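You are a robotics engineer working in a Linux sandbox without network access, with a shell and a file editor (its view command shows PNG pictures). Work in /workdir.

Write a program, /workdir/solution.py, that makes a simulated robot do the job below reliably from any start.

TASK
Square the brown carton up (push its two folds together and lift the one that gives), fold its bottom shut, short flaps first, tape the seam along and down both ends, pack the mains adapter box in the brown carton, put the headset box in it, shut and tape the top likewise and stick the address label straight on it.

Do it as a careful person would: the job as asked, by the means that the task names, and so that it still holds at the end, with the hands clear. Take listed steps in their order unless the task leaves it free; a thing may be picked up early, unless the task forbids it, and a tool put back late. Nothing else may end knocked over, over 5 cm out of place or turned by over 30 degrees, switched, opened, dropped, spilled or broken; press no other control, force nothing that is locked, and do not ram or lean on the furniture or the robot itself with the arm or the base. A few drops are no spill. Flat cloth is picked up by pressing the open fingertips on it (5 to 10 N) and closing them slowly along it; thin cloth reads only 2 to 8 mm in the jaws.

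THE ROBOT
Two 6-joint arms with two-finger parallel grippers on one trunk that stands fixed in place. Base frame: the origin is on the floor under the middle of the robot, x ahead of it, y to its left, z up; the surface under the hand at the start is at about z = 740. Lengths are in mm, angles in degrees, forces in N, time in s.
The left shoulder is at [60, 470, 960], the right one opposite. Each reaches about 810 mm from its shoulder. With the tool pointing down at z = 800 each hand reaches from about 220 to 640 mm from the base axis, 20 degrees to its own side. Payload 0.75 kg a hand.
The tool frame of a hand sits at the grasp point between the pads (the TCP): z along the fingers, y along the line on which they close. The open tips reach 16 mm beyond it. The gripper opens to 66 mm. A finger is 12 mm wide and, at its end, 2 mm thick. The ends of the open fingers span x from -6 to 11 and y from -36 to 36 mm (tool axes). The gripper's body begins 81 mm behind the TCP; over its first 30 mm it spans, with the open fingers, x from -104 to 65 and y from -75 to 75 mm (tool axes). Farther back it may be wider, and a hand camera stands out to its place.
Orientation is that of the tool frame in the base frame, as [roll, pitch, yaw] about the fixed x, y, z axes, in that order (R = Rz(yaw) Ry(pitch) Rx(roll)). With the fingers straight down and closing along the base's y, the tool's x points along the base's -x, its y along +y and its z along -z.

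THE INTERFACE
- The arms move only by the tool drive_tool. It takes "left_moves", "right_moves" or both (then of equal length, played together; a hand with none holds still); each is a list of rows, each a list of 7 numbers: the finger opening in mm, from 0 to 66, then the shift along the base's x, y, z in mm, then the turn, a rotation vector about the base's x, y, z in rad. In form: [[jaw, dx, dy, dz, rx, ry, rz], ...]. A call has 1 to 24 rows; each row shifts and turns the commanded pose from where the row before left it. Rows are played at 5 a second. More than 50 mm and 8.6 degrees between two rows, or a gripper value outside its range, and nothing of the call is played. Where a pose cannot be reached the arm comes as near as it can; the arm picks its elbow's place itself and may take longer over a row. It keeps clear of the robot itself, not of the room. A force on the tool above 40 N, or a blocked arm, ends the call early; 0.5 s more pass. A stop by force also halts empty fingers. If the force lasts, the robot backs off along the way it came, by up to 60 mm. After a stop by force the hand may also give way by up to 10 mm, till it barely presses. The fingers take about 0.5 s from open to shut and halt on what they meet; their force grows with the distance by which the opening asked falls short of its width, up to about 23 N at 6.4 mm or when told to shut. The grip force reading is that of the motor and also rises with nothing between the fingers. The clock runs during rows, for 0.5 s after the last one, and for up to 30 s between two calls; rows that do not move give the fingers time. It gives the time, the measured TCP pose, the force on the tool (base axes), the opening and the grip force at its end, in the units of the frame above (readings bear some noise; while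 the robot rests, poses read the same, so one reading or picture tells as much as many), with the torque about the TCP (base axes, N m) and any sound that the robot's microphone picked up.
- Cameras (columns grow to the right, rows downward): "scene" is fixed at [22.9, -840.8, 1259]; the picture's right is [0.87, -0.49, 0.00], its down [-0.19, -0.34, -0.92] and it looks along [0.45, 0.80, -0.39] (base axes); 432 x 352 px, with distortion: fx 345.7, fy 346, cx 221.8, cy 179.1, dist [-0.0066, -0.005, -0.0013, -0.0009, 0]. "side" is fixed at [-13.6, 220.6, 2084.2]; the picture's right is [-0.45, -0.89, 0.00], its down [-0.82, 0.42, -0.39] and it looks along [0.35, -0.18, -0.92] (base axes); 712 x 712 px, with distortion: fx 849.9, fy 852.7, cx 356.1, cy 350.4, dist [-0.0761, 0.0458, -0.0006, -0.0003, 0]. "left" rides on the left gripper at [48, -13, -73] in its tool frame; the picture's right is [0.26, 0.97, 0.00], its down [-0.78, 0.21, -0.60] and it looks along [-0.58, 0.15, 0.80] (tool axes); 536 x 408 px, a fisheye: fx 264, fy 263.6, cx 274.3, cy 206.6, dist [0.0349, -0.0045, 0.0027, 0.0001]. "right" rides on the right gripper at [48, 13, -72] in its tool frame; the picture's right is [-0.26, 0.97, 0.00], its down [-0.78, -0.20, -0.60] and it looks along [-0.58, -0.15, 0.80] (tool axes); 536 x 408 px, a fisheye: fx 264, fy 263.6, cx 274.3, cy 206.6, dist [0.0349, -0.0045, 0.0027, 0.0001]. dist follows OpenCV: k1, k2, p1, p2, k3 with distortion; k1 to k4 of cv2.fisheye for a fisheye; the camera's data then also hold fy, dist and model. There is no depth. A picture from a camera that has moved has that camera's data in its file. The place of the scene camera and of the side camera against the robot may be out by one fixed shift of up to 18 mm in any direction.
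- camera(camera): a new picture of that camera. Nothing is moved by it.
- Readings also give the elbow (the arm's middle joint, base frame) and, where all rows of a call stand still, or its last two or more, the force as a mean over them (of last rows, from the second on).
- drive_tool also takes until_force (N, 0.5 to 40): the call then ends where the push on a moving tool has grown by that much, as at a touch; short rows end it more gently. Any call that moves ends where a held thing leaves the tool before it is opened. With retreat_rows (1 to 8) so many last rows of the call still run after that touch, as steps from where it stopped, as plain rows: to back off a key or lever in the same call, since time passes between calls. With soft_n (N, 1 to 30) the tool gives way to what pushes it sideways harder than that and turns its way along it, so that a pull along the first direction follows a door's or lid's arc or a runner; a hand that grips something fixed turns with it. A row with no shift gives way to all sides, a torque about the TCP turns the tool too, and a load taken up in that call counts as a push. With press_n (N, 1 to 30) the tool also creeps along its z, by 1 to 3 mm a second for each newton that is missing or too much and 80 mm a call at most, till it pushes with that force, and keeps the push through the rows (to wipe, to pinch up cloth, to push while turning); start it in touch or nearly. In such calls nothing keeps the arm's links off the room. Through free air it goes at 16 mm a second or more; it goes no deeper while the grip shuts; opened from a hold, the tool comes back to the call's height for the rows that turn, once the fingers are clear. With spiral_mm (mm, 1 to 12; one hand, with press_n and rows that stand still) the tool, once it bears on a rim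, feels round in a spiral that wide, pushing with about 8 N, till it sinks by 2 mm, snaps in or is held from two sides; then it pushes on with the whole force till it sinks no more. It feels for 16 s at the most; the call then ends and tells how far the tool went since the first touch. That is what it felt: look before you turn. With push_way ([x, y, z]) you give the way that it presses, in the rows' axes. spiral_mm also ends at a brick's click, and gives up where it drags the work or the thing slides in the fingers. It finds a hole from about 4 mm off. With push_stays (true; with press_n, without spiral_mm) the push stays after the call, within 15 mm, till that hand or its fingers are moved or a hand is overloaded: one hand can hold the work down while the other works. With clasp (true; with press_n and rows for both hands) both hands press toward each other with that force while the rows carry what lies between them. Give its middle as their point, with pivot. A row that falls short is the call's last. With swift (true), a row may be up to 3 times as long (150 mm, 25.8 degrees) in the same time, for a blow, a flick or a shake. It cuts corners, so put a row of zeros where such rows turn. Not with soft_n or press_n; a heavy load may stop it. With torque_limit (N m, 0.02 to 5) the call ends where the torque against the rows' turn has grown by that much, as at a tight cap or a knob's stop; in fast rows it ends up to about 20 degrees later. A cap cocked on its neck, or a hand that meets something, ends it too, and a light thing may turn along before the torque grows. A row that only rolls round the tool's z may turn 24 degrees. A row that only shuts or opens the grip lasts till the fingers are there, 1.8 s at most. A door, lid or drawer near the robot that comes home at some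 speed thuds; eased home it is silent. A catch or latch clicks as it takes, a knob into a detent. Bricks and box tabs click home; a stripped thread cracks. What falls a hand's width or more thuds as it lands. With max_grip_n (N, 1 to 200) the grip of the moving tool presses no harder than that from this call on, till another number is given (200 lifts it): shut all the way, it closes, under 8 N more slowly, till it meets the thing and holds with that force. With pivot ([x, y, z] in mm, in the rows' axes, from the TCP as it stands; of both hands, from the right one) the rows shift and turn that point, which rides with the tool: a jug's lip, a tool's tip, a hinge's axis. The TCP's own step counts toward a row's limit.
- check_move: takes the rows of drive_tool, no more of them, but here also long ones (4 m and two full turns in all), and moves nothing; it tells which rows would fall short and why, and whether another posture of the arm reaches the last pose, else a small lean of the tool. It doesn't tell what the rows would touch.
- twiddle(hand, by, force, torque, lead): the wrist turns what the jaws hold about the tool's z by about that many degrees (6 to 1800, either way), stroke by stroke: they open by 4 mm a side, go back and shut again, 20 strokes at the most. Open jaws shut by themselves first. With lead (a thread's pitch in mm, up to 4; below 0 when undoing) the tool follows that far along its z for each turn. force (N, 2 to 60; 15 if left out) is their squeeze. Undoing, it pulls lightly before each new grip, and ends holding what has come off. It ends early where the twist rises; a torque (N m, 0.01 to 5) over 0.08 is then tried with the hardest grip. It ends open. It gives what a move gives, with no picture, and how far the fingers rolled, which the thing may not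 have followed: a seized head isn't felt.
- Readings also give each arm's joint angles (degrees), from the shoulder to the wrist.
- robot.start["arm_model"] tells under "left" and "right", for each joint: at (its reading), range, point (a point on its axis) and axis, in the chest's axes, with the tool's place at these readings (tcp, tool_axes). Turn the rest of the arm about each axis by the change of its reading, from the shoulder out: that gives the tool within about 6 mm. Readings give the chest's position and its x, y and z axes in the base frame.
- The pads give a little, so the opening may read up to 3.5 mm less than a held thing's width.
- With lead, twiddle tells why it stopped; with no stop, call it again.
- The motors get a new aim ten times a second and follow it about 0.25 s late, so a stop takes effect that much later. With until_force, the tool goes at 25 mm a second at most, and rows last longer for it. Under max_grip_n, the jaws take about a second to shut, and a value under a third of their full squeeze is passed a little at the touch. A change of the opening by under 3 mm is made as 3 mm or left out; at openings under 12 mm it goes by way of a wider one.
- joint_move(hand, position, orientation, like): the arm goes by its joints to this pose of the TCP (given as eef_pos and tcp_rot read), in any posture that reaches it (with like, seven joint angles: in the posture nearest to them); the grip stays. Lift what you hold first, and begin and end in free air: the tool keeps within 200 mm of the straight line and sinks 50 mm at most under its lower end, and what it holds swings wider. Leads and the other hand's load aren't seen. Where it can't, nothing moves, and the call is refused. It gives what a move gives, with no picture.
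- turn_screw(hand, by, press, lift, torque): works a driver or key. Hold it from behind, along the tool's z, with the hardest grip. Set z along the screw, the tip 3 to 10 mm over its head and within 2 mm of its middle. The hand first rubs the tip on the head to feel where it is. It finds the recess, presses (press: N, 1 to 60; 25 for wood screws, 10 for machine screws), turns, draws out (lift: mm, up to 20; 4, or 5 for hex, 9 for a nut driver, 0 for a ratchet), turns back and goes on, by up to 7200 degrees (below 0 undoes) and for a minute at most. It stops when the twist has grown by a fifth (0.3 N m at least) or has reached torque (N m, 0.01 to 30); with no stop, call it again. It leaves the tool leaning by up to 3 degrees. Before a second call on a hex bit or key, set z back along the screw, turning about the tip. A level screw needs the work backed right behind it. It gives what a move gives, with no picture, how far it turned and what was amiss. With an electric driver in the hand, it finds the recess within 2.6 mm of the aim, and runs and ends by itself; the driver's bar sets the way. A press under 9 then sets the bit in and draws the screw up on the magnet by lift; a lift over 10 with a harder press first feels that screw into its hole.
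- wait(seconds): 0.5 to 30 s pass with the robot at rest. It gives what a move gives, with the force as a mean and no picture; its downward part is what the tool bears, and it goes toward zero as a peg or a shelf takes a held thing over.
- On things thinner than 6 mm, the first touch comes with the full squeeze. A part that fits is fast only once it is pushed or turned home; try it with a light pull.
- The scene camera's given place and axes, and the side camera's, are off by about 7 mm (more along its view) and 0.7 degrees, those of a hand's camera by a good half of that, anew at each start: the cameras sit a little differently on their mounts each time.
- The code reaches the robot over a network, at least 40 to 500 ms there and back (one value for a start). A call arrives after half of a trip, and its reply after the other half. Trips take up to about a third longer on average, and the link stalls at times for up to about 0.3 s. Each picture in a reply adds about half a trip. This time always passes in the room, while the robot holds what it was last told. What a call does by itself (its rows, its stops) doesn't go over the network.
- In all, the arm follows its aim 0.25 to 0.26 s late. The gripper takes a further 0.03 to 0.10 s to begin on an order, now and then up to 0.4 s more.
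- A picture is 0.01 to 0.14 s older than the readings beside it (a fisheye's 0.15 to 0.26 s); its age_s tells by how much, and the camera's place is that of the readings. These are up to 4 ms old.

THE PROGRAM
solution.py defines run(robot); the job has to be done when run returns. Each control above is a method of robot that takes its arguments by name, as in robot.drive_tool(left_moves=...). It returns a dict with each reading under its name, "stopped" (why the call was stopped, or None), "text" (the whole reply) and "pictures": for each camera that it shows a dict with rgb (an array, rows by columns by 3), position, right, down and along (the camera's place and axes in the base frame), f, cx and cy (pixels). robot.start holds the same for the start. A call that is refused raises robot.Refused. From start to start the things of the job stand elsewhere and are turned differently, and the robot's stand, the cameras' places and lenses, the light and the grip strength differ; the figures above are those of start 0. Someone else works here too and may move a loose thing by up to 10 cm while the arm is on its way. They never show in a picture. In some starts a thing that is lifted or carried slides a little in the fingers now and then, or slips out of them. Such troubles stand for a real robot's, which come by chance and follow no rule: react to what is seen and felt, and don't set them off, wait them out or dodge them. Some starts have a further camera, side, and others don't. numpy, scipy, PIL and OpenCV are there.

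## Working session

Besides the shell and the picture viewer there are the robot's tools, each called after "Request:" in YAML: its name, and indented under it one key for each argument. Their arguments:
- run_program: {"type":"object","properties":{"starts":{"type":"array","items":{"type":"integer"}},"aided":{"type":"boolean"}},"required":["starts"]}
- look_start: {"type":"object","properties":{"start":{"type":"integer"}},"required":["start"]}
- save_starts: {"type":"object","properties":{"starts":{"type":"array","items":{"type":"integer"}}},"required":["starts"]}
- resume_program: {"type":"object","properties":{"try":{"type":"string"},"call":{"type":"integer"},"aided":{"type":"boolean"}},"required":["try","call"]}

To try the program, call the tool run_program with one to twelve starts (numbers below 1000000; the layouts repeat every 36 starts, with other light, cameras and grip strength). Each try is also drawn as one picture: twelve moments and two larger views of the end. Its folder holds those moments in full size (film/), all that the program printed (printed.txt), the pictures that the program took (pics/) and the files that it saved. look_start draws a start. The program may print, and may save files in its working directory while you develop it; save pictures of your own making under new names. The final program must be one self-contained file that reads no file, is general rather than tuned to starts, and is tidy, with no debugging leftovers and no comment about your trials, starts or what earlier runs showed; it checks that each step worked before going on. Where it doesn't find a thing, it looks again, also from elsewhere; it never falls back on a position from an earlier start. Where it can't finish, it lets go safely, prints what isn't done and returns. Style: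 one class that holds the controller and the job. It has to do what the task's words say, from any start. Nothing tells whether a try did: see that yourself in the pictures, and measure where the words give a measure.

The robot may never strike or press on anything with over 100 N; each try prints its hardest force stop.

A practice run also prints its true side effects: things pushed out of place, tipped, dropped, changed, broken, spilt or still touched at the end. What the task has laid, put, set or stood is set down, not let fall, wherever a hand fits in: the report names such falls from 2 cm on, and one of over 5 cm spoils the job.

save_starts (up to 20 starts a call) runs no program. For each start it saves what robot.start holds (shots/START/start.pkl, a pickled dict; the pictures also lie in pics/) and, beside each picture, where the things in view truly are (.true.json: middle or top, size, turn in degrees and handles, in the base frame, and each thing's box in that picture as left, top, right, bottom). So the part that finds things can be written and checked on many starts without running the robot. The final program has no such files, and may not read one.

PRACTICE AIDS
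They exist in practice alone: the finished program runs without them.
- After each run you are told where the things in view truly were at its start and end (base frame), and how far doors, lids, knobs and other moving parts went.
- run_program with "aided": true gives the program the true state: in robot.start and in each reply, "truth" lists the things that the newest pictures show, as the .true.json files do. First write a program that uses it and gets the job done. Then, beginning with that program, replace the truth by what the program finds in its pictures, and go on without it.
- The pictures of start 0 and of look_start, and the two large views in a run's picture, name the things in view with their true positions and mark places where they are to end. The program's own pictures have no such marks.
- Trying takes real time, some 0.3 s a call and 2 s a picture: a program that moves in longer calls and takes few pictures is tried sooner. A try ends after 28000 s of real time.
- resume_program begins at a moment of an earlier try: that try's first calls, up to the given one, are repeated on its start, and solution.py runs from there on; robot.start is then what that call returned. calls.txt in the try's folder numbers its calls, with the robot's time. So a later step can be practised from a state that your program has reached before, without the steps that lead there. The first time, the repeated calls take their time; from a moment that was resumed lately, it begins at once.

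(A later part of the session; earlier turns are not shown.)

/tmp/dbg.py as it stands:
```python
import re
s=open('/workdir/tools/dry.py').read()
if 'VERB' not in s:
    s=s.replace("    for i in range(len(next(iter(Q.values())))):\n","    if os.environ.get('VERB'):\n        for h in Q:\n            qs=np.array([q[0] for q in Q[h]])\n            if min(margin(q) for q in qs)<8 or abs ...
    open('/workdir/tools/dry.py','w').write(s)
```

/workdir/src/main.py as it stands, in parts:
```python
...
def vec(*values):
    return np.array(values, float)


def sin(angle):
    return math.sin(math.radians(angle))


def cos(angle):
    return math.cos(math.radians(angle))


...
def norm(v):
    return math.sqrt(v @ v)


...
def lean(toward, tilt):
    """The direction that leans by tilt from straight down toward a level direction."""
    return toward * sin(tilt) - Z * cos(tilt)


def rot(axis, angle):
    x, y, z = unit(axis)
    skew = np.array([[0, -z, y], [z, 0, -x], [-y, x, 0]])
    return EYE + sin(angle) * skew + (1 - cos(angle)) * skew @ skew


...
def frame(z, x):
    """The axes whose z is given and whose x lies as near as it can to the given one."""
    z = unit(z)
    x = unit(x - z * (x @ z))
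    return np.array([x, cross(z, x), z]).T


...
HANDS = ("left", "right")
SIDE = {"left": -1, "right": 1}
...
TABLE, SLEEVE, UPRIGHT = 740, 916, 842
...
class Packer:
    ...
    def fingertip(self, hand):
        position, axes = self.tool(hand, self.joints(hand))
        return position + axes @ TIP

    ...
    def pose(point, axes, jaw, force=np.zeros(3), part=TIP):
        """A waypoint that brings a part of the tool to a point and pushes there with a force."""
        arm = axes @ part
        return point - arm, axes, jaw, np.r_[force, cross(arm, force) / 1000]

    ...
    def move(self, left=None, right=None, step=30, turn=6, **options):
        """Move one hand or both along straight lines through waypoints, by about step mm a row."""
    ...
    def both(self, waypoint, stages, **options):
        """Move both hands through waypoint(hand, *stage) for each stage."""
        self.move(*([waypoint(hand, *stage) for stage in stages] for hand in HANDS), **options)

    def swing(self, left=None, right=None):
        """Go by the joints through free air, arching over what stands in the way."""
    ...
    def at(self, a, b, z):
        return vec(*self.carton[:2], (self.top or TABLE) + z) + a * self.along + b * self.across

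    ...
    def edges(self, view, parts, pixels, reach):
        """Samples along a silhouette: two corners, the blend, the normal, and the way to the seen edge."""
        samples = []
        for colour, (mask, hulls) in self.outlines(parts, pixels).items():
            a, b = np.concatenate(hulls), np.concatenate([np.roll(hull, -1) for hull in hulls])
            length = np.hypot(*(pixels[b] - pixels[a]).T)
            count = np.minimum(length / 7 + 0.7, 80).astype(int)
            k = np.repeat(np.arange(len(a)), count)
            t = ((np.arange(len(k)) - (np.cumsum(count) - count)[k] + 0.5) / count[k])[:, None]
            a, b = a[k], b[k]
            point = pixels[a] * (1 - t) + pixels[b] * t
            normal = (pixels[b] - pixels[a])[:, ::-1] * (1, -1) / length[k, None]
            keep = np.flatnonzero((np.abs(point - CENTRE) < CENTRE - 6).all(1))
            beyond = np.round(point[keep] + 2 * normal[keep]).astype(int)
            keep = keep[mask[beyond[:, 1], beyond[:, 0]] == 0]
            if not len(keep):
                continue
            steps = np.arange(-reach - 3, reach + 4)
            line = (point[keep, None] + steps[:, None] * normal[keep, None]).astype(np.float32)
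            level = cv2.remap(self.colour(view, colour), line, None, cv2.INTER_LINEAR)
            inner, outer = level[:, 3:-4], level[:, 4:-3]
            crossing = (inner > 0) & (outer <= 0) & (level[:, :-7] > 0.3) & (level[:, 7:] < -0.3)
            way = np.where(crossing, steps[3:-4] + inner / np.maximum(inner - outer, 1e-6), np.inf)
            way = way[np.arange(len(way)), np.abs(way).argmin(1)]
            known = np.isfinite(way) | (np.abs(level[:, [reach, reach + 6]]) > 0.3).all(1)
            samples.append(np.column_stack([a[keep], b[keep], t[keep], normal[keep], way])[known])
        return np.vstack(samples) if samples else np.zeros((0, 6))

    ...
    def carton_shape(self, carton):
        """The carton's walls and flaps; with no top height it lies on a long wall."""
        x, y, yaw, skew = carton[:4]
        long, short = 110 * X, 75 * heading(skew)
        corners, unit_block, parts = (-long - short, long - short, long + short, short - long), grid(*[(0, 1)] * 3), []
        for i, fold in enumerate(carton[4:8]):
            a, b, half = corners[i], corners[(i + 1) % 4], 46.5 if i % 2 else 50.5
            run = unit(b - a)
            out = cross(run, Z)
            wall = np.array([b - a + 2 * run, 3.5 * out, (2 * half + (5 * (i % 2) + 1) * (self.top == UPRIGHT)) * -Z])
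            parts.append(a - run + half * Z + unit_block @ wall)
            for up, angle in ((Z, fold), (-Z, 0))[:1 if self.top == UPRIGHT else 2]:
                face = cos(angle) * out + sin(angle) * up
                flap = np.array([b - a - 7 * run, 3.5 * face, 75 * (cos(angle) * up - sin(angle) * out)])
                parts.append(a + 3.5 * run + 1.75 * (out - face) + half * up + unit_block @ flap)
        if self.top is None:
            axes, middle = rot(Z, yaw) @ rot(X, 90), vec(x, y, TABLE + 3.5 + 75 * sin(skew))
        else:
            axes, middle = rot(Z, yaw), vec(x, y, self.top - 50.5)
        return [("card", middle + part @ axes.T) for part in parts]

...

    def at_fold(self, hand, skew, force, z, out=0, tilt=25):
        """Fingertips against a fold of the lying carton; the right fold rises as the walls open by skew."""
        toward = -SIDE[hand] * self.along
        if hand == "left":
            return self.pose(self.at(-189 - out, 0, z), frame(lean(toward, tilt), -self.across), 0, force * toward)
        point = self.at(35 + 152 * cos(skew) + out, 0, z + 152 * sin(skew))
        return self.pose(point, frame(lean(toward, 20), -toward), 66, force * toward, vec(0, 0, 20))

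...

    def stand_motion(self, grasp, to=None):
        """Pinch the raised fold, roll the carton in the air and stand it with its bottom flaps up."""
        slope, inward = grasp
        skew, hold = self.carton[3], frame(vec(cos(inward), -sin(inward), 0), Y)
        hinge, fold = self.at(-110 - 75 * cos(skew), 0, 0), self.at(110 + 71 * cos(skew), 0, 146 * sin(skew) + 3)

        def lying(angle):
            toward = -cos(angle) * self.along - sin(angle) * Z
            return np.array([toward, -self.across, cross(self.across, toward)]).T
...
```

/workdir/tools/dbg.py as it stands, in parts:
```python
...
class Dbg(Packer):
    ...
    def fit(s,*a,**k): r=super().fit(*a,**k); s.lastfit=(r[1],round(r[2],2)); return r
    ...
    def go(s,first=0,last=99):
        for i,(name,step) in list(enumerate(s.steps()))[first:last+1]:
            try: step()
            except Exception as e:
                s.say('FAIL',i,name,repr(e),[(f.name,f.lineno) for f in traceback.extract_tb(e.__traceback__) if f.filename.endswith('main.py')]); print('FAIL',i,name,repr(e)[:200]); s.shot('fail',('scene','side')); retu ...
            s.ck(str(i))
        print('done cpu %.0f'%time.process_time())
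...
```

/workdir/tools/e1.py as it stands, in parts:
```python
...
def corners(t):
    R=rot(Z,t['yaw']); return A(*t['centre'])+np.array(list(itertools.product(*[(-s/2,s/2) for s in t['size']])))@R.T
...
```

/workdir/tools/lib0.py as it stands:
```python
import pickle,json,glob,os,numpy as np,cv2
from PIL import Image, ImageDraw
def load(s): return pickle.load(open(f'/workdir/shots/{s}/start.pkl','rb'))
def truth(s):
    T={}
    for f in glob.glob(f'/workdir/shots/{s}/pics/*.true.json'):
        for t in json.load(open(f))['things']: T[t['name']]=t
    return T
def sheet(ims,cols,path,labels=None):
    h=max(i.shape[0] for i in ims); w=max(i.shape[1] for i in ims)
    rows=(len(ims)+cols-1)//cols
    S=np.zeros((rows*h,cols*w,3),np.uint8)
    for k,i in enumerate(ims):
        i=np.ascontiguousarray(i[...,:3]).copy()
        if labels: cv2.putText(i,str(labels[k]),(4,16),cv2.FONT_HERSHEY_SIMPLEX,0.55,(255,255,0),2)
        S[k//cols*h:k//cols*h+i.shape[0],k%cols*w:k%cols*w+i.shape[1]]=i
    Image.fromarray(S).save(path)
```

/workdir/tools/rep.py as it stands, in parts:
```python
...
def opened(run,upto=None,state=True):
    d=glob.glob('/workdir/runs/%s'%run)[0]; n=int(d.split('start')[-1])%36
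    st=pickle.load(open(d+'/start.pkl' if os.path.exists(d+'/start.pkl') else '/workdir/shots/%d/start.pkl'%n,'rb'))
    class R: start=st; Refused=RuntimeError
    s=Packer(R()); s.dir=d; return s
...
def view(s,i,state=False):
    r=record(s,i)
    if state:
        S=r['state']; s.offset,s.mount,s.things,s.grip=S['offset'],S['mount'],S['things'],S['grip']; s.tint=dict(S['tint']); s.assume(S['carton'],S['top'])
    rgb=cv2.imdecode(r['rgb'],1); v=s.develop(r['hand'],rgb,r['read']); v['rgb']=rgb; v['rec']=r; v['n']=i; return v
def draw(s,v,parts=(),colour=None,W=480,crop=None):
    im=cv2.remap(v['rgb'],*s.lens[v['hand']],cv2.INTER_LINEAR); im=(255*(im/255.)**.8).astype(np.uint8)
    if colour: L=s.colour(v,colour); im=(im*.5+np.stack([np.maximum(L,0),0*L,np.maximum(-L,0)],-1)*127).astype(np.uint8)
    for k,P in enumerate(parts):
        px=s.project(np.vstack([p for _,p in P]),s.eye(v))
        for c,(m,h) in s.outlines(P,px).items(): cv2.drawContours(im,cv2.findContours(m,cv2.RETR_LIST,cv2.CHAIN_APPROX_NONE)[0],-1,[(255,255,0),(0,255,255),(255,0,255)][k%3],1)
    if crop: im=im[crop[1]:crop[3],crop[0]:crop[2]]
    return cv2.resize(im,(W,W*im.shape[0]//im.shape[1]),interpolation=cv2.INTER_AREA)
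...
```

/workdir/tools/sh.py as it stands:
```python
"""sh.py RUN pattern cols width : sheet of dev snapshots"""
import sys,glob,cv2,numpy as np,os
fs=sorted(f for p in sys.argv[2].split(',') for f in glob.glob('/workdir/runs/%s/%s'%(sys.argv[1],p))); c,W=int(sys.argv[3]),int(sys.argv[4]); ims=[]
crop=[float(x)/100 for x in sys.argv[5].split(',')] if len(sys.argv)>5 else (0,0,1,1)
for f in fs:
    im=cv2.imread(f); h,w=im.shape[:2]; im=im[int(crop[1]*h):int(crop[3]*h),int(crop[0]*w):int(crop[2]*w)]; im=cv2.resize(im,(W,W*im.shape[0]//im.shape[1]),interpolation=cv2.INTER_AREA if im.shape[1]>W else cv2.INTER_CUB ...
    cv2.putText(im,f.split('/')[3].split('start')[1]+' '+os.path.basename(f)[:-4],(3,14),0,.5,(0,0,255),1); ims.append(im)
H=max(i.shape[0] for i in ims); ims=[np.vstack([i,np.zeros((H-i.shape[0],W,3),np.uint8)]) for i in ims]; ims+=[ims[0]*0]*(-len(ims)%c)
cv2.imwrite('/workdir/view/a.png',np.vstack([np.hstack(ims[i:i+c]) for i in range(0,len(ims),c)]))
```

View /workdir/view/a.png

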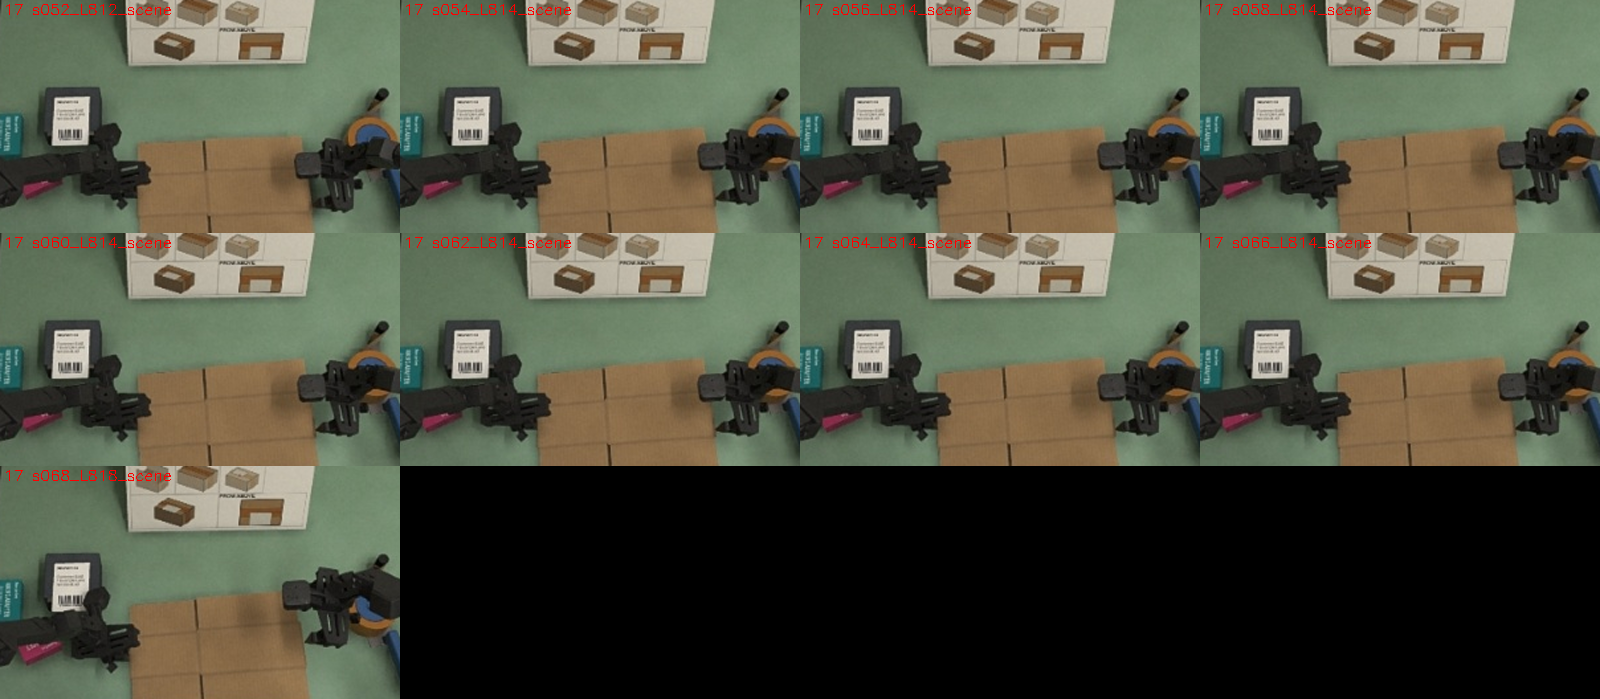

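```bash
cd /workdir; python3 - <<'E'
p='src/main.py'; t=open(p).read()
a=t.index("    def at_fold("); b=t.index("    def stand_motion(")
t=t[:a]+'''    def at_fold(self, hand, skew, force, out=0, up=0):
        """The left fingertips on the table at the left fold; the right fingers' edges over the right fold,
        which rises as the walls open by skew. Only a push that runs between the two layers parts them."""
        toward = -SIDE[hand] * self.along
        if hand == "left":
            point = self.at(-188 - out, 0, up - 0.15 * force)
            return self.pose(point, frame(lean(toward, 35), -self.across), 0, force * toward)
        point = self.at(35 + 151 * cos(skew) + out, 0, up + 12 + 140 * sin(skew))
        return self.pose(point, frame(lean(toward, 5), -toward), 66, force * toward, vec(-4, 0, 8))

    def push_folds(self):
        """Push the folds together and lift the right one till the walls part, then open them wide."""
        def span():
            return norm(self.fingertip("left") - self.fingertip("right"))

        self.swing(*(self.at_fold(hand, 0, 0, 14, 110) for hand in HANDS))
        self.both(self.at_fold, [(0, 0, 14, 14)], step=25)
        self.both(self.at_fold, [(0, 0, 12), (0, 0), (0, 8)], step=6)
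        flat, parted = math.inf, self.trial
        for force in range(9, 31, 3):
            self.move(self.at_fold("left", 0, force), self.at_fold("right", 0, force, -5, 65), step=8)
            flat = span() if force == 9 else flat
            parted = parted or span() < flat - 4.5
            if parted:
                break
        if parted:
            self.both(self.at_fold, [(32, 8), (45, 7), (60, 6), (76, 5), (65, 3), (50, 1)], step=10)
        else:
            self.both(self.at_fold, [(0, 8, -5, 8)], step=10)
        skew = 40 if parted else 0
        self.both(self.at_fold, [(skew, 0, 4), (0.7 * skew, 0, 16, 15)], step=8)
        self.both(self.at_fold, [(0.7 * skew, 0, 30, 130)])

'''+t[b:]
open(p,'w').write(t)
E
cat > solution.py <<'E'
import sys; sys.path.insert(0,'/workdir/tools')
from dbg import *
def run(robot):
    s=Dbg(robot,900,('075_start17','1')); s.trace=('push_folds','stand_motion','square_motion'); s.go(2,6)
E
```

```text
(no output)
```

Request:
resume_program:
  try: "075_start17"
  call: 36
  aided: true

```text
start 17: the program ran to its end; ended at 275 s after 112 calls; force stops 0; side effects: mo carton back bottom is still touched; mo carton front bottom is still touched; picture: runs/077_start17/film.png
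truly, at the start (base frame, mm): brown carton middle [366.0, 0.0, 742.0], turned -90.0 degrees; mains adapter box middle [370.0, 208.0, 758.0], turned -178.0 degrees; brown carton inside top [321.0, 0.0, 818.0], turned -90.0 degrees; headset box middle [370.0, 327.0, 756.0], turned 116.0 degrees; address label middle [481.0, 255.0, 815.0], turned -90.0 degrees; brown carton front bottom flap middle [277.0, 0.0, 742.0], turned to 0.0 degrees (shut 90.0, open 0.0); brown carton left bottom flap middle [281.0, 35.0, 748.0], turned to 0.0 degrees (shut 90.0, open 0.0); brown carton left wall middle [366.0, 35.0, 748.0], turned to 2.0 degrees (shut 90.0, open 0.0); brown carton back bottom flap middle [277.0, -150.0, 751.0], turned to 0.0 degrees (shut 90.0, open 0.0); brown carton back wall middle [366.0, -150.0, 751.0], turned to 178.0 degrees (shut 90.0, open 0.0); brown carton left top flap middle [451.0, 35.0, 748.0], turned to 0.0 degrees (shut 90.0, open 0.0); brown carton front top flap middle [455.0, 0.0, 742.0], turned to 0.0 degrees (shut 90.0, open 0.0); brown carton back top flap middle [455.0, -150.0, 751.0], turned to 0.0 degrees (shut 90.0, open 0.0); label feeder middle [507.0, 255.0, 777.0], turned -90.0 degrees; blue tape gun middle [400.0, -411.0, 769.0], turned 10.0 degrees
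truly, at the end (base frame, mm): brown carton middle [319.0, -161.0, 866.0], turned -41.0 degrees; mains adapter box middle [471.0, 399.0, 758.0], turned -178.0 degrees; brown carton inside top [370.0, -104.0, 911.0], turned -41.0 degrees; headset box middle [370.0, 327.0, 756.0], turned 116.0 degrees; address label middle [481.0, 255.0, 815.0], turned -90.0 degrees; brown carton left bottom flap middle [313.0, -52.0, 913.0], turned to 90.0 degrees (shut 90.0, open 0.0); brown carton back bottom flap middle [391.0, -70.0, 917.0], turned to 90.3 degrees (shut 90.0, open 0.0); brown carton front bottom flap middle [344.0, -133.0, 917.0], turned to 90.3 degrees (shut 90.0, open 0.0); brown carton left wall middle [284.0, -28.0, 866.0], turned to 92.4 degrees (shut 90.0, open 0.0); brown carton back wall middle [416.0, -42.0, 866.0], turned to 87.6 degrees (shut 90.0, open 0.0); brown carton right bottom flap middle [422.0, -152.0, 913.0], turned to 90.0 degrees (shut 90.0, open 0.0); brown carton left top flap middle [284.0, -28.0, 781.0], turned to 0.0 degrees (shut 90.0, open 0.0); brown carton front top flap middle [320.0, -161.0, 778.0], turned to 0.9 degrees (shut 90.0, open 0.0); brown carton back top flap middle [415.0, -43.0, 778.0], turned to 2.0 degrees (shut 90.0, open 0.0); brown carton right wall middle [452.0, -175.0, 866.0], turned to 92.4 degrees (shut 90.0, open 0.0); brown carton right top flap middle [451.0, -176.0, 781.0], turned to -0.0 degrees (shut 90.0, open 0.0)
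truly, parts that move: brown carton front bottom flap turns from 90 (shut) to 0 (open) degrees: 0 at the start, -5.7 to 90.3 on the way, 90.3 at the end; brown carton left bottom flap turns from 90 (shut) to 0 (open) degrees: 0 at the start, 0 to 102.9 on the way, 90 at the end; brown carton left wall turns from 90 (shut) to 0 (open) degrees: 2 at the start, 2 to 129 on the way, 92.4 at the end; brown carton back bottom flap turns from 90 (shut) to 0 (open) degrees: 0 at the start, 0 to 90.4 on the way, 90.3 at the end; brown carton back wall turns from 90 (shut) to 0 (open) degrees: 178 at the start, 51 to 178 on the way, 87.6 at the end; brown carton left top flap turns from 90 (shut) to 0 (open) degrees: 0 at the start, 0 to 0 on the way, 0 at the end; brown carton front top flap turns from 90 (shut) to 0 (open) degrees: 0 at the start, -2.8 to 3.8 on the way, 0.9 at the end; brown carton back top flap turns from 90 (shut) to 0 (open) degrees: 0 at the start, -1.3 to 5.7 on the way, 2 at the end
done cpu 2
```

```bash
cd /workdir; cat runs/077_start17/log.txt | cut -c1-150
```

```text
  74  . drag_motion [348.5 -78.9 -91. ] z746 tilt 0  
  80 look [332. -76. -90.   2.   0.   0.   0.   0.] err [-0.7  0.4 -0.3] z746  fit (270, 0.98)
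  84   L812 l tip[-204    1  110] lag[ 2 -1  0] F[2 0 3] g0.0 | r tip[209   0 113] lag[-1  0  0] F[ 1 -6  1] g65.9
  84  . L812 [332.6 -76.6 -90. ] z746 tilt 0  
  86   L813 l tip[-204    1   14] lag[ 2 -1  0] F[-3 -3  4] g0.0 | r tip[209   0  17] lag[-1  0  1] F[-2  1  3] g65.9
  86  . L813 [332.6 -76.6 -90. ] z746 tilt 0  
  89   L814 l tip[-187    3    2] lag[-1 -3 -3] F[-13  -5   6] g0.0 | r tip[192   2   4] lag[ 3 -2 -1] F[10 -1  1] g65.9
  89  . L814 [333.6 -75.6 -90. ] z746 tilt 0  
  93   L817 l tip[-186    3    2] lag[-2 -3 -3] F[-12  -5   2] g0.0 | r tip[186   3  70] lag[ 3 -3 -2] F[ 7 -1 -4] g65.9
  93  . L817 [333.6 -73.1 -90. ] z780 tilt 10  
  94   L817 l tip[-186    3    2] lag[-2 -3 -4] F[-15  -2   4] g0.0 | r tip[186   4  72] lag[ 3 -4 -3] F[10  3 -2] g65.9
  94  . L817 [335.1 -72.6 -90. ] z780 tilt 11  
  96   L817 l tip[-186    3    1] lag[-2 -3 -4] F[-18  -2   0] g0.0 | r tip[186   5  73] lag[ 3 -5 -4] F[15 -1  0] g65.9
  96  . L817 [336.1 -73.2 -90. ] z780 tilt 11  
  98   L817 l tip[-185    5    2] lag[-3 -5 -5] F[-21  -6   2] g0.0 | r tip[186   7  74] lag[ 4 -7 -5] F[17  3  1] g65.9
  98  . L817 [336.6 -73.2 -90. ] z781 tilt 11  
 100   L817 l tip[-186    5    2] lag[-2 -5 -5] F[-25  -6   0] g0.0 | r tip[186   8  74] lag[ 4 -8 -6] F[18  1  1] g65.9
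 100  . L817 [337.2 -72.2 -90. ] z784 tilt 1 lw32 
 102   L817 l tip[-179    7    6] lag[-9 -7 -9] F[-19   0   1] g0.0 | r tip[178   8  78] lag[ 11  -8 -10] F[21 -5  3] g65.9
 102  . L817 [338.2 -72.2 -90. ] z786 tilt 1 lw33 
 109   L823 l tip[-189    3    2] lag[ 1 -3 -2] F[ 2  5 -4] g0.0 | r tip[141   0 110] lag[0 0 0] F[-5  5 -2] g65.9
 109  . L823 [333.1 -47.6 -90. ] z802 tilt 0 lw51 
 112   L827 l tip[-204   -1   15] lag[0 1 0] F[ 3  4 -6] g0.0 | r tip[193   1  83] lag[ 0 -1  1] F[-5  6 -1] g65.9
 112  . L827 [331.8 -66.1 -90. ] z774 tilt 0 lw24 
 115   L828 l tip[-216    0  130] lag[-2  0  0] F[ 0 -1 -4] g0.0 | r tip[208   1 198] lag[-1 -1  1] F[-2 -1 -4] g65.9
 115  . L828 [331.8 -66.1 -90. ] z774 tilt 0 lw24 
 115  . push_folds [331.8 -66.1 -90. ] z774 tilt 0 lw24 
 120 look [331. -65. -90.  24.  -0.  -0.  -0.   0.] err [-0.5  0.7 -0.2] z774 lw24 fit (205, 0.95)
 120 ck 2 call 75
 127   L846 r tip[209 -24 152] lag[0 0 0] F[-1  1  3] g65.9
 127  . L846 [331.8 -66.1 -90. ] z774 tilt 0 lw24 
 130   L847 r tip[148 -20  48] lag[0 2 0] F[ 2 -3  4] g65.9
 130  . L847 [331.8 -66.1 -90. ] z774 tilt 0 lw24 
 134   L848 r tip[141 -20 116] lag[0 1 0] F[-2  4 -5] g7.4
 134  . L848 [330.8 -63.1 -90. ] z806 tilt 19  
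 136   L853 r tip[140 -19 202] lag[-1  0  2] F[-2  5 -5] g7.4
 136  . L853 [331.  -53.1 -90. ] z930 tilt 5  
 140   L857 r tip[ 90   8 202] lag[-1  1  2] F[ 2 -5  1] g7.4
 140  . L857 [335.9   1.8 -90. ] z918 tilt 90  
 145   L858 r tip[ 89  12 141] lag[ 0 -3  0] F[ 0 -2  3] g65.9
 145  . L858 [338.4   2.8 -94. ] z866 tilt 90 lw15 
 149   L859 r tip[169   9 280] lag[0 0 1] F[-2 -1 -5] g65.9
 149  . L859 [338.4   2.8 -94. ] z866 tilt 90 lw15 
 149  . stand_motion [338.4   2.8 -94. ] z866 tilt 90 lw15 
 158 look [340.   3. -93.  15.   0.   0.   0.  -0.] err [ 1.8 -0.3  0.7] z866 lw15 fit (181, 0.95)
 158 ck 3 call 96
 165   L871 l tip[-102   11  122] lag[-1  0 -1] F[-5 -7 -3] g44.1 | r tip[ 71 -19 133] lag[1 0 0] F[10 -6 -6] g44.1
 165  . L871 [338.4   2.8 -94. ] z866 tilt 90 lw15 
 166   L872 l tip[-81  15  81] lag[0 1 1] F[1 1 3] g44.1 | r tip[ 70 -19  87] lag[1 0 1] F[-12   7   3] g44.1
 166  . L872 [338.4   2.8 -94. ] z866 tilt 90 lw15 
 170   L873 l tip[-58  17  46] lag[ 1 -2 -3] F[6 8 1] g2.3 | r tip[ 69 -11  42] lag[0 0 1] F[10 -5  0] g2.3
 170  . L873 [341.4   3.3 -93. ] z866 tilt 90 lw14 
 178   L877 l tip[-8 -3 45] lag[ 0  1 -2] F[-11  -5   0] g2.3 | r tip[197  56  42] lag[-2 -2  1] F[ 6 -6  0] g2.3
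 178  . L877 [354.2 -96.5 -51. ] z866 tilt 90 lw70 
 181   L878 l tip[  7 -35 104] lag[-1  2  0] F[-13  -5  -4] g40.2 | r tip[198  56 113] lag[-2 -1  0] F[-1  0 -4] g40.6
 181  . L878 [354.7 -96.5 -51. ] z866 tilt 90 lw70 
 186 look [356. -96. -51.  71.  -1.   1.   1.   1.] err [1.  0.2 0.1] z866 lw70 fit (227, 0.87)
 186 ck 4 call 111
 209 look [355. -99. -45.  87.  -1.  56.   0.  54.] err [ 2.2 -0.9 -0.3] z866 lb52 rb53 lw87 fit (252, 0.78)
 209 ck 5 call 120
 262  . hold_flaps_shut [ 367.6 -104.2  -42. ] z866 tilt 90 bb90 fb90 lb90 rb90 bt6 lw92 
 274 look [ 367. -106.  -42.   92.   90.   90.   90.   90.] err [ 2.2  1.3 -0.3] z866 bb90 fb90 lb90 rb90 lw92 fit (265, 0.96)
 274 ck 6 call 148
```

```bash
cd /workdir
tail -2 runs/077_start17/calls.txt; cat > solution.py <<'E'
import sys; sys.path.insert(0,'/workdir/tools')
from dbg import *
def run(robot):
    s=Dbg(robot,900,('077_start17','6')); s.trace=('tape_motion',); s.go(7,15)
E
```

```text
147 274.2 s wait
148 274.5 s camera
```

Request:
resume_program:
  try: "077_start17"
  call: 148
  aided: true

```text
start 17: the program ran to its end; ended at 471 s after 90 calls; force stops 0; side effects: none; picture: runs/078_start17/film.png
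truly, at the start (base frame, mm): brown carton middle [366.0, 0.0, 742.0], turned -90.0 degrees; mains adapter box middle [370.0, 208.0, 758.0], turned -178.0 degrees; brown carton inside top [321.0, 0.0, 818.0], turned -90.0 degrees; headset box middle [370.0, 327.0, 756.0], turned 116.0 degrees; address label middle [481.0, 255.0, 815.0], turned -90.0 degrees; brown carton front bottom flap middle [277.0, 0.0, 742.0], turned to 0.0 degrees (shut 90.0, open 0.0); brown carton left bottom flap middle [281.0, 35.0, 748.0], turned to 0.0 degrees (shut 90.0, open 0.0); brown carton left wall middle [366.0, 35.0, 748.0], turned to 2.0 degrees (shut 90.0, open 0.0); brown carton back bottom flap middle [277.0, -150.0, 751.0], turned to 0.0 degrees (shut 90.0, open 0.0); brown carton back wall middle [366.0, -150.0, 751.0], turned to 178.0 degrees (shut 90.0, open 0.0); brown carton left top flap middle [451.0, 35.0, 748.0], turned to 0.0 degrees (shut 90.0, open 0.0); brown carton front top flap middle [455.0, 0.0, 742.0], turned to 0.0 degrees (shut 90.0, open 0.0); brown carton back top flap middle [455.0, -150.0, 751.0], turned to 0.0 degrees (shut 90.0, open 0.0); label feeder middle [507.0, 255.0, 777.0], turned -90.0 degrees; blue tape gun middle [400.0, -411.0, 769.0], turned 10.0 degrees
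truly, at the end (base frame, mm): brown carton middle [422.0, -12.0, 792.0], turned -91.0 degrees; mains adapter box middle [471.0, 399.0, 758.0], turned -178.0 degrees; brown carton inside top [345.0, -10.0, 748.0], turned -91.0 degrees; headset box middle [370.0, 327.0, 756.0], turned 116.0 degrees; address label middle [481.0, 255.0, 815.0], turned -90.0 degrees; brown carton back top flap middle [269.0, -4.0, 881.0], turned to 1.3 degrees (shut 90.0, open 0.0); brown carton right top flap middle [344.0, -120.0, 877.0], turned to -0.2 degrees (shut 90.0, open 0.0); brown carton left top flap middle [347.0, 104.0, 877.0], turned to 0.0 degrees (shut 90.0, open 0.0); brown carton back wall middle [269.0, -4.0, 792.0], turned to 87.9 degrees (shut 90.0, open 0.0); brown carton front top flap middle [422.0, -12.0, 881.0], turned to 0.3 degrees (shut 90.0, open 0.0); brown carton right wall middle [343.0, -120.0, 792.0], turned to 92.1 degrees (shut 90.0, open 0.0); brown carton left wall middle [347.0, 104.0, 792.0], turned to 92.1 degrees (shut 90.0, open 0.0); brown carton right bottom flap middle [346.0, -81.0, 745.0], turned to 89.8 degrees (shut 90.0, open 0.0); brown carton left bottom flap middle [345.0, 66.0, 745.0], turned to 89.8 degrees (shut 90.0, open 0.0); brown carton back bottom flap middle [307.0, -4.0, 742.0], turned to 90.0 degrees (shut 90.0, open 0.0); brown carton front bottom flap middle [384.0, -11.0, 742.0], turned to 90.1 degrees (shut 90.0, open 0.0)
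truly, parts that move: brown carton front bottom flap turns from 90 (shut) to 0 (open) degrees: 0 at the start, -6.1 to 90.3 on the way, 90.1 at the end; brown carton left bottom flap turns from 90 (shut) to 0 (open) degrees: 0 at the start, 0 to 102.9 on the way, 89.8 at the end; brown carton left wall turns from 90 (shut) to 0 (open) degrees: 2 at the start, 2 to 128.9 on the way, 92.1 at the end; brown carton back bottom flap turns from 90 (shut) to 0 (open) degrees: 0 at the start, -0.2 to 90.4 on the way, 90 at the end; brown carton back wall turns from 90 (shut) to 0 (open) degrees: 178 at the start, 51.1 to 178 on the way, 87.9 at the end; brown carton left top flap turns from 90 (shut) to 0 (open) degrees: 0 at the start, 0 to 0 on the way, 0 at the end; brown carton front top flap turns from 90 (shut) to 0 (open) degrees: 0 at the start, -2.9 to 3.4 on the way, 0.3 at the end; brown carton back top flap turns from 90 (shut) to 0 (open) degrees: 0 at the start, -1.4 to 5.2 on the way, 1.3 at the end
FAIL 8 turn the carton over RuntimeError('the carton does not look as it should')
```

```bash
cd /workdir; cat runs/078_start17/log.txt | cut -c1-170
```

```text
 285 find tape gun [ 393.5 -419.3    9.1] err [ 1.8 -1.6  0.1] (85, 0.93)
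 302  . take_gun [ 363.1 -106.6  -43. ] z866 tilt 90 bb90 fb90 lb90 rb90 lw92 
 312 grip [-45.6 -16.5  -6.4] beta 50.7 y [-0.04, -1.0, 0.02] (55, 0.59)
 314   L1041 r tip[248  18  92] lag[-3  1 -4] F[-7 -9 -5] g21.8
 314  . L1041 [ 363.1 -106.6  -43. ] z866 tilt 90 bb90 fb90 lb90 rb90 lw92 
 317   L1042 r tip[219  16  89] lag[-3  2 -1] F[ 2 -6 -6] g23.4
 317  . L1042 [ 362.6 -107.6  -43. ] z866 tilt 90 bb90 fb90 lb90 rb90 lw92 rip
 325   L1043 r tip[162  18 178] lag[-1  1  2] F[5 5 9] g21.8
 325  . L1043 [ 362.1 -107.6  -43. ] z866 tilt 90 bb90 fb90 lb90 rb90 lw92 rip, rip
 329   L1044 r tip[ 73  17 187] lag[-4  2  1] F[ 3  6 10] g21.8
 329  . L1044 [ 362.1 -107.6  -43. ] z866 tilt 90 bb90 fb90 lb90 rb90 lw92 rip, rip
 332   L1045 l tip[-70  30  59] lag[0 0 1] F[ 8 -5 -1] g65.9
 332  . L1045 [ 362.6 -107.6  -43. ] z866 tilt 90 bb90 fb90 lb90 rb90 lw92 
 336   L1046 l tip[-29  54  52] lag[-1 -1 -2] F[-10  -1  -1] g0.0
 336  . L1046 [ 362.6 -107.6  -43. ] z866 tilt 90 bb90 fb90 lb90 rb90 lw92 
 339   L1047 l tip[-29  53   6] lag[-1  0 -3] F[-4  2 28] g0.0
 339  . L1047 [ 362.1 -107.6  -43. ] z866 tilt 90 bb90 fb90 lb90 rb90 lw92 
 349   L1048 r tip[-209   25  147] lag[-5 -3  3] F[ 9 -8  3] g23.0
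 349  . L1048 [ 362.  -108.1  -43. ] z866 tilt 90 bb90 fb90 lb90 rb90 lw92 rip, rip, riprip, rip
 357   L1049 r tip[-252   19   36] lag[-1  3  0] F[-10   0   0] g23.0
 357  . L1049 [ 363.  -108.6  -42. ] z866 tilt 90 bb90 fb90 lb90 rb90 lw92 rip, rip
 363   L1051 r tip[-196   19  219] lag[-1  0 -5] F[ -1   1 -10] g22.2
 363  . L1051 [ 363.  -108.6  -42. ] z866 tilt 90 bb90 fb90 lb90 rb90 lw92 snap
 366   L1052 l tip[-29  56  29] lag[-1 -3 -1] F[ 0 -1 -4] g0.0
 366  . L1052 [ 363.6 -107.6  -42. ] z866 tilt 90 bb90 fb90 lb90 rb90 lw92 
 368   L1053 l tip[-66 184  84] lag[-1 -2 -1] F[ 1  0 -4] g0.0
 368  . L1053 [ 363.6 -107.6  -42. ] z866 tilt 90 bb90 fb90 lb90 rb90 lw92 
 371   L1054 r tip[-77  18 289] lag[-4  1 -5] F[ 0  1 -8] g22.2
 371  . L1054 [ 363.6 -107.6  -42. ] z866 tilt 90 bb90 fb90 lb90 rb90 lw92 
 371  . tape_motion [ 363.6 -107.6  -42. ] z866 tilt 90 bb90 fb90 lb90 rb90 lw92 
 403 look [ 366. -107.  -42.   93.   89.   90.   90.   90.] err [ 2.6  0.8 -0.5] z866 bb90 fb90 lb90 rb90 lw92 fit (256, 0.83)
 403 ck 7 call 206
 421 look [344. -12. -92.  92.  88.  90.  90.  90.] err [ 0.1 -0.1 -0.2] z866 bb90 fb90 lb90 rb90 lw92 fit (230, 0.88)
 469 look [344. -12. -92.  90.   0.   0.   0.   0.] err [-0.4  1.9 -0.2] z792 bb90 fb90 lb90 rb90 lw92 fit (561, 0.64)
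 469 FAIL 8 turn the carton over RuntimeError('the carton does not look as it should') [('turn_over', 1317), ('look_at_carton', 759)]
 469  . fail [344.2 -13.8 -92. ] z792 tilt 90 bb90 fb90 lb90 rb90 lw92 
```

```bash
cd /workdir; cat > tools/vv.py <<'E'
"""vv.py RUN views(comma) colour|- cols W : views with the carton state of the NEXT view (fitted) or truth"""
import sys; sys.path.insert(0,'/workdir/tools')
from rep import *
s=opened(sys.argv[1]); ims=[]; col=None if sys.argv[3]=='-' else sys.argv[3]; c,W=int(sys.argv[4]),int(sys.argv[5]); crop=[int(x) for x in sys.argv[6].split(',')] if len(sys.argv)>6 else (60,20,660,420)
for i in map(int,sys.argv[2].split(',')):
    v=view(s,i,True); parts=[]
    if s.carton is not None and 'look_at_carton' in v['rec']['by']:
        p,a,sh=s.fit([v],s.carton_shape,s.carton,vec(15,15,6,5,5,5,5,5),(36,24,14,8,5,4,4)); parts=[s.carton_shape(p)]; print(i,v['hand'],p.round(),a,round(sh,2))
    else: print(i,v['hand'],v['rec']['by'][-3:])
    im=draw(s,v,parts,col,W,crop); cv2.putText(im,str(i),(3,14),0,.5,(255,0,0),1); ims.append(im)
ims+=[ims[0]*0]*(-len(ims)%c)
cv2.imwrite('/workdir/view/a.png',np.vstack([np.hstack(ims[i:i+c]) for i in range(0,len(ims),c)])[...,::-1])
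E
ls runs/078_start17/v*; python3 tools/vv.py 078_start17 27,28,29,32,33,35 - 3 520; cp view/a.png view/b.png;  python3 tools/vv.py 078_start17 32,33,35 card 3 520 >/dev/null; python3 -c "
import cv2,numpy as np; cv2.imwrite('/workdir/view/a.png',np.vstack([cv2.imread('/workdir/view/b.png'),cv2.imread('/workdir/view/a.png')]))"
```

```text
runs/078_start17/v026.pkl
runs/078_start17/v027.pkl
runs/078_start17/v028.pkl
runs/078_start17/v029.pkl
runs/078_start17/v030.pkl
runs/078_start17/v031.pkl
runs/078_start17/v032.pkl
runs/078_start17/v033.pkl
runs/078_start17/v034.pkl
runs/078_start17/v035.pkl
runs/078_start17/v036.pkl
runs/078_start17/v037.pkl
27 right ['tape', 'measure_grip', 'snap']
28 left [ 365. -106.  -43.   93.   86.   90.   88.   90.] 131 0.87
29 right [ 366. -106.  -42.   92.   90.   90.   90.   89.] 123 0.83
32 left [345. -15. -92.  88.   1.  -5.   2.   0.] 96 0.61
33 right [347. -11. -92.  88.  -0.  -1.   1.   1.] 92 0.63
35 right [346. -12. -91.  89.   0.   0.   1.  -1.] 94 0.7
```

View /workdir/view/a.png

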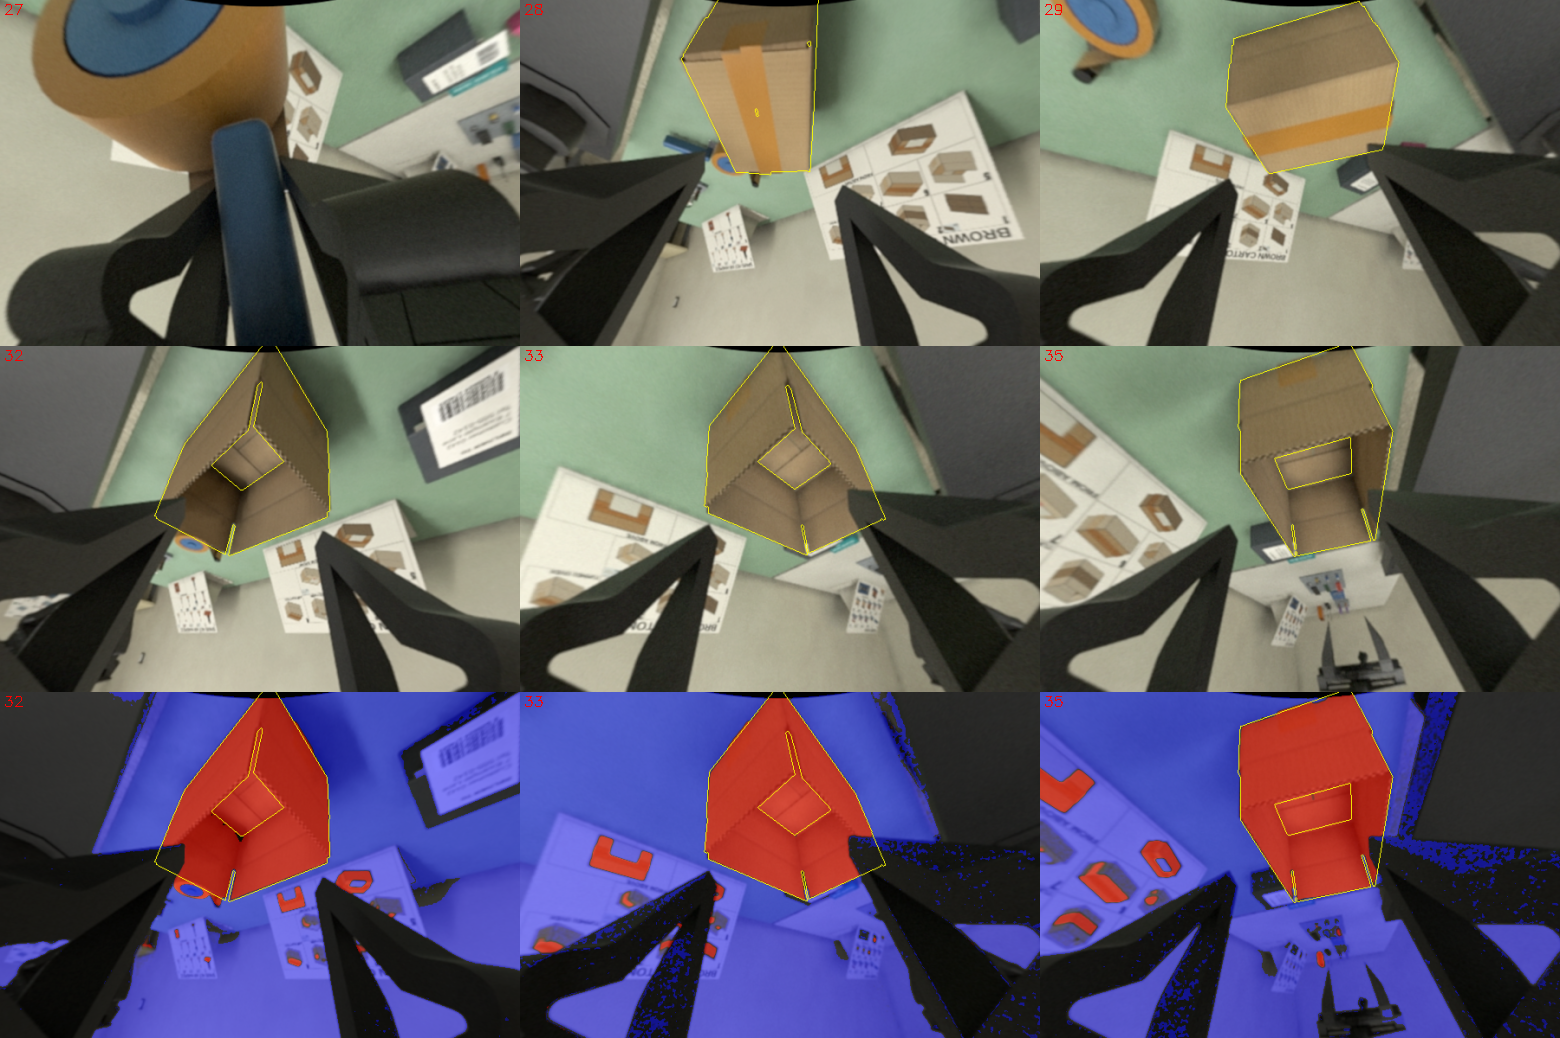

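```bash
cd /workdir; python3 - <<'E'
p='src/main.py'; t=open(p).read()
t=t.replace('''        if self.top is None:
            axes, middle = rot(Z, yaw) @ rot(X, 90)''','''        if self.top == UPRIGHT:
            parts.append(corners[0] - 51 * Z + unit_block @ np.array([2 * long, 2 * short, 3.5 * Z]))
        if self.top is None:
            axes, middle = rot(Z, yaw) @ rot(X, 90)''')
t=t.replace('''            beyond = np.round(point[keep] + 2 * normal[keep]).astype(int)
            keep = keep[mask[beyond[:, 1], beyond[:, 0]] == 0]
''','''            for way in (2, 5):
                beyond = np.round(point[keep] + way * normal[keep]).astype(int)
                keep = keep[mask[beyond[:, 1], beyond[:, 0]] == 0]
''')
open(p,'w').write(t)
E
python3 tools/vv.py 078_start17 28,29,32,33,35 - 3 520
cat > solution.py <<'E'
import sys; sys.path.insert(0,'/workdir/tools')
from dbg import *
def run(robot):
    s=Dbg(robot,900,('078_start17','7')); s.trace=('splay_motion','pack_motion'); s.go(8,15)
E
```

```text
28 left [ 365. -107.  -43.   93.   86.   90.   88.   90.] 131 0.89
29 right [ 366. -106.  -42.   92.   90.   90.   90.   89.] 123 0.83
32 left [345. -14. -92.  87.   1.  -5.   2.   0.] 86 0.87
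33 right [347. -11. -92.  88.  -0.  -1.   1.   1.] 93 0.98
35 right [346. -12. -92.  89.   0.   0.   1.  -1.] 91 0.96
```

Request:
resume_program:
  try: "078_start17"
  call: 206
  aided: true

```text
start 17: the program ran to its end; ended at 446 s after 18 calls; force stops 3, the hardest at 56 N; side effects: mo carton right is still touched; mo carton right bottom is still touched; mo carton left bottom is still touched; picture: runs/079_start17/film.png
truly, at the start (base frame, mm): brown carton middle [366.0, 0.0, 742.0], turned -90.0 degrees; mains adapter box middle [370.0, 208.0, 758.0], turned -178.0 degrees; brown carton inside top [321.0, 0.0, 818.0], turned -90.0 degrees; headset box middle [370.0, 327.0, 756.0], turned 116.0 degrees; address label middle [481.0, 255.0, 815.0], turned -90.0 degrees; brown carton front bottom flap middle [277.0, 0.0, 742.0], turned to 0.0 degrees (shut 90.0, open 0.0); brown carton left bottom flap middle [281.0, 35.0, 748.0], turned to 0.0 degrees (shut 90.0, open 0.0); brown carton left wall middle [366.0, 35.0, 748.0], turned to 2.0 degrees (shut 90.0, open 0.0); brown carton back bottom flap middle [277.0, -150.0, 751.0], turned to 0.0 degrees (shut 90.0, open 0.0); brown carton back wall middle [366.0, -150.0, 751.0], turned to 178.0 degrees (shut 90.0, open 0.0); brown carton left top flap middle [451.0, 35.0, 748.0], turned to 0.0 degrees (shut 90.0, open 0.0); brown carton front top flap middle [455.0, 0.0, 742.0], turned to 0.0 degrees (shut 90.0, open 0.0); brown carton back top flap middle [455.0, -150.0, 751.0], turned to 0.0 degrees (shut 90.0, open 0.0); label feeder middle [507.0, 255.0, 777.0], turned -90.0 degrees; blue tape gun middle [400.0, -411.0, 769.0], turned 10.0 degrees
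truly, at the end (base frame, mm): brown carton middle [301.0, 4.0, 866.0], turned -95.0 degrees; mains adapter box middle [471.0, 399.0, 758.0], turned -178.0 degrees; brown carton inside top [378.0, -3.0, 911.0], turned -95.0 degrees; headset box middle [370.0, 327.0, 756.0], turned 116.0 degrees; address label middle [481.0, 255.0, 815.0], turned -90.0 degrees; brown carton left bottom flap middle [384.0, 70.0, 915.0], turned to 86.6 degrees (shut 90.0, open 0.0); brown carton right wall middle [368.0, -114.0, 866.0], turned to 89.6 degrees (shut 90.0, open 0.0); brown carton right bottom flap middle [372.0, -76.0, 915.0], turned to 87.2 degrees (shut 90.0, open 0.0); brown carton left wall middle [387.0, 108.0, 866.0], turned to 89.6 degrees (shut 90.0, open 0.0); brown carton front bottom flap middle [327.0, 2.0, 945.0], turned to 42.9 degrees (shut 90.0, open 0.0); brown carton back bottom flap middle [426.0, -8.0, 941.0], turned to 49.7 degrees (shut 90.0, open 0.0); brown carton back wall middle [454.0, -10.0, 866.0], turned to 90.4 degrees (shut 90.0, open 0.0); brown carton right top flap middle [367.0, -114.0, 781.0], turned to -0.2 degrees (shut 90.0, open 0.0); brown carton left top flap middle [387.0, 108.0, 781.0], turned to 0.0 degrees (shut 90.0, open 0.0); brown carton front top flap middle [300.0, 4.0, 778.0], turned to -1.1 degrees (shut 90.0, open 0.0); brown carton back top flap middle [448.0, -10.0, 777.0], turned to 9.1 degrees (shut 90.0, open 0.0)
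truly, parts that move: brown carton front bottom flap turns from 90 (shut) to 0 (open) degrees: 0 at the start, 0 to 90.3 on the way, 42.9 at the end; brown carton left bottom flap turns from 90 (shut) to 0 (open) degrees: 0 at the start, 0 to 90 on the way, 86.6 at the end; brown carton left wall turns from 90 (shut) to 0 (open) degrees: 2 at the start, 2 to 92.2 on the way, 89.6 at the end; brown carton back bottom flap turns from 90 (shut) to 0 (open) degrees: 0 at the start, 0 to 90.3 on the way, 49.7 at the end; brown carton back wall turns from 90 (shut) to 0 (open) degrees: 178 at the start, 87.8 to 178 on the way, 90.4 at the end; brown carton left top flap turns from 90 (shut) to 0 (open) degrees: 0 at the start, 0 to 0 on the way, 0 at the end; brown carton front top flap turns from 90 (shut) to 0 (open) degrees: 0 at the start, -3.4 to 1.1 on the way, -1.1 at the end; brown carton back top flap turns from 90 (shut) to 0 (open) degrees: 0 at the start, 0 to 12.6 on the way, 9.1 at the end
FAIL 8 turn the carton over RuntimeError('a move was cut short (stopped in row 4 (right hand): the force on the tool passed its limit at 40 N (the readings are from after the stop); the commanded pose is now the measured one)')
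```

```bash
cd /workdir; cat runs/079_start17/log.txt | cut -c1-170
```

```text
 421 look [354. -20. -95.  89.  89.  90.  89.  90.] err [-0.5 -2.2 -0.2] z866 bb52 fb53 lb89 rb89 lw87 fit (185, 0.76)
 446 FAIL 8 turn the carton over RuntimeError('a move was cut short (stopped in row 4 (right hand): the force on the tool passed its limit at 40 N (the readings are from 
 446  . fail [376.2  -9.3 -96. ] z866 tilt 90 bb50 fb43 lb87 rb87 bt9 lw90 
```

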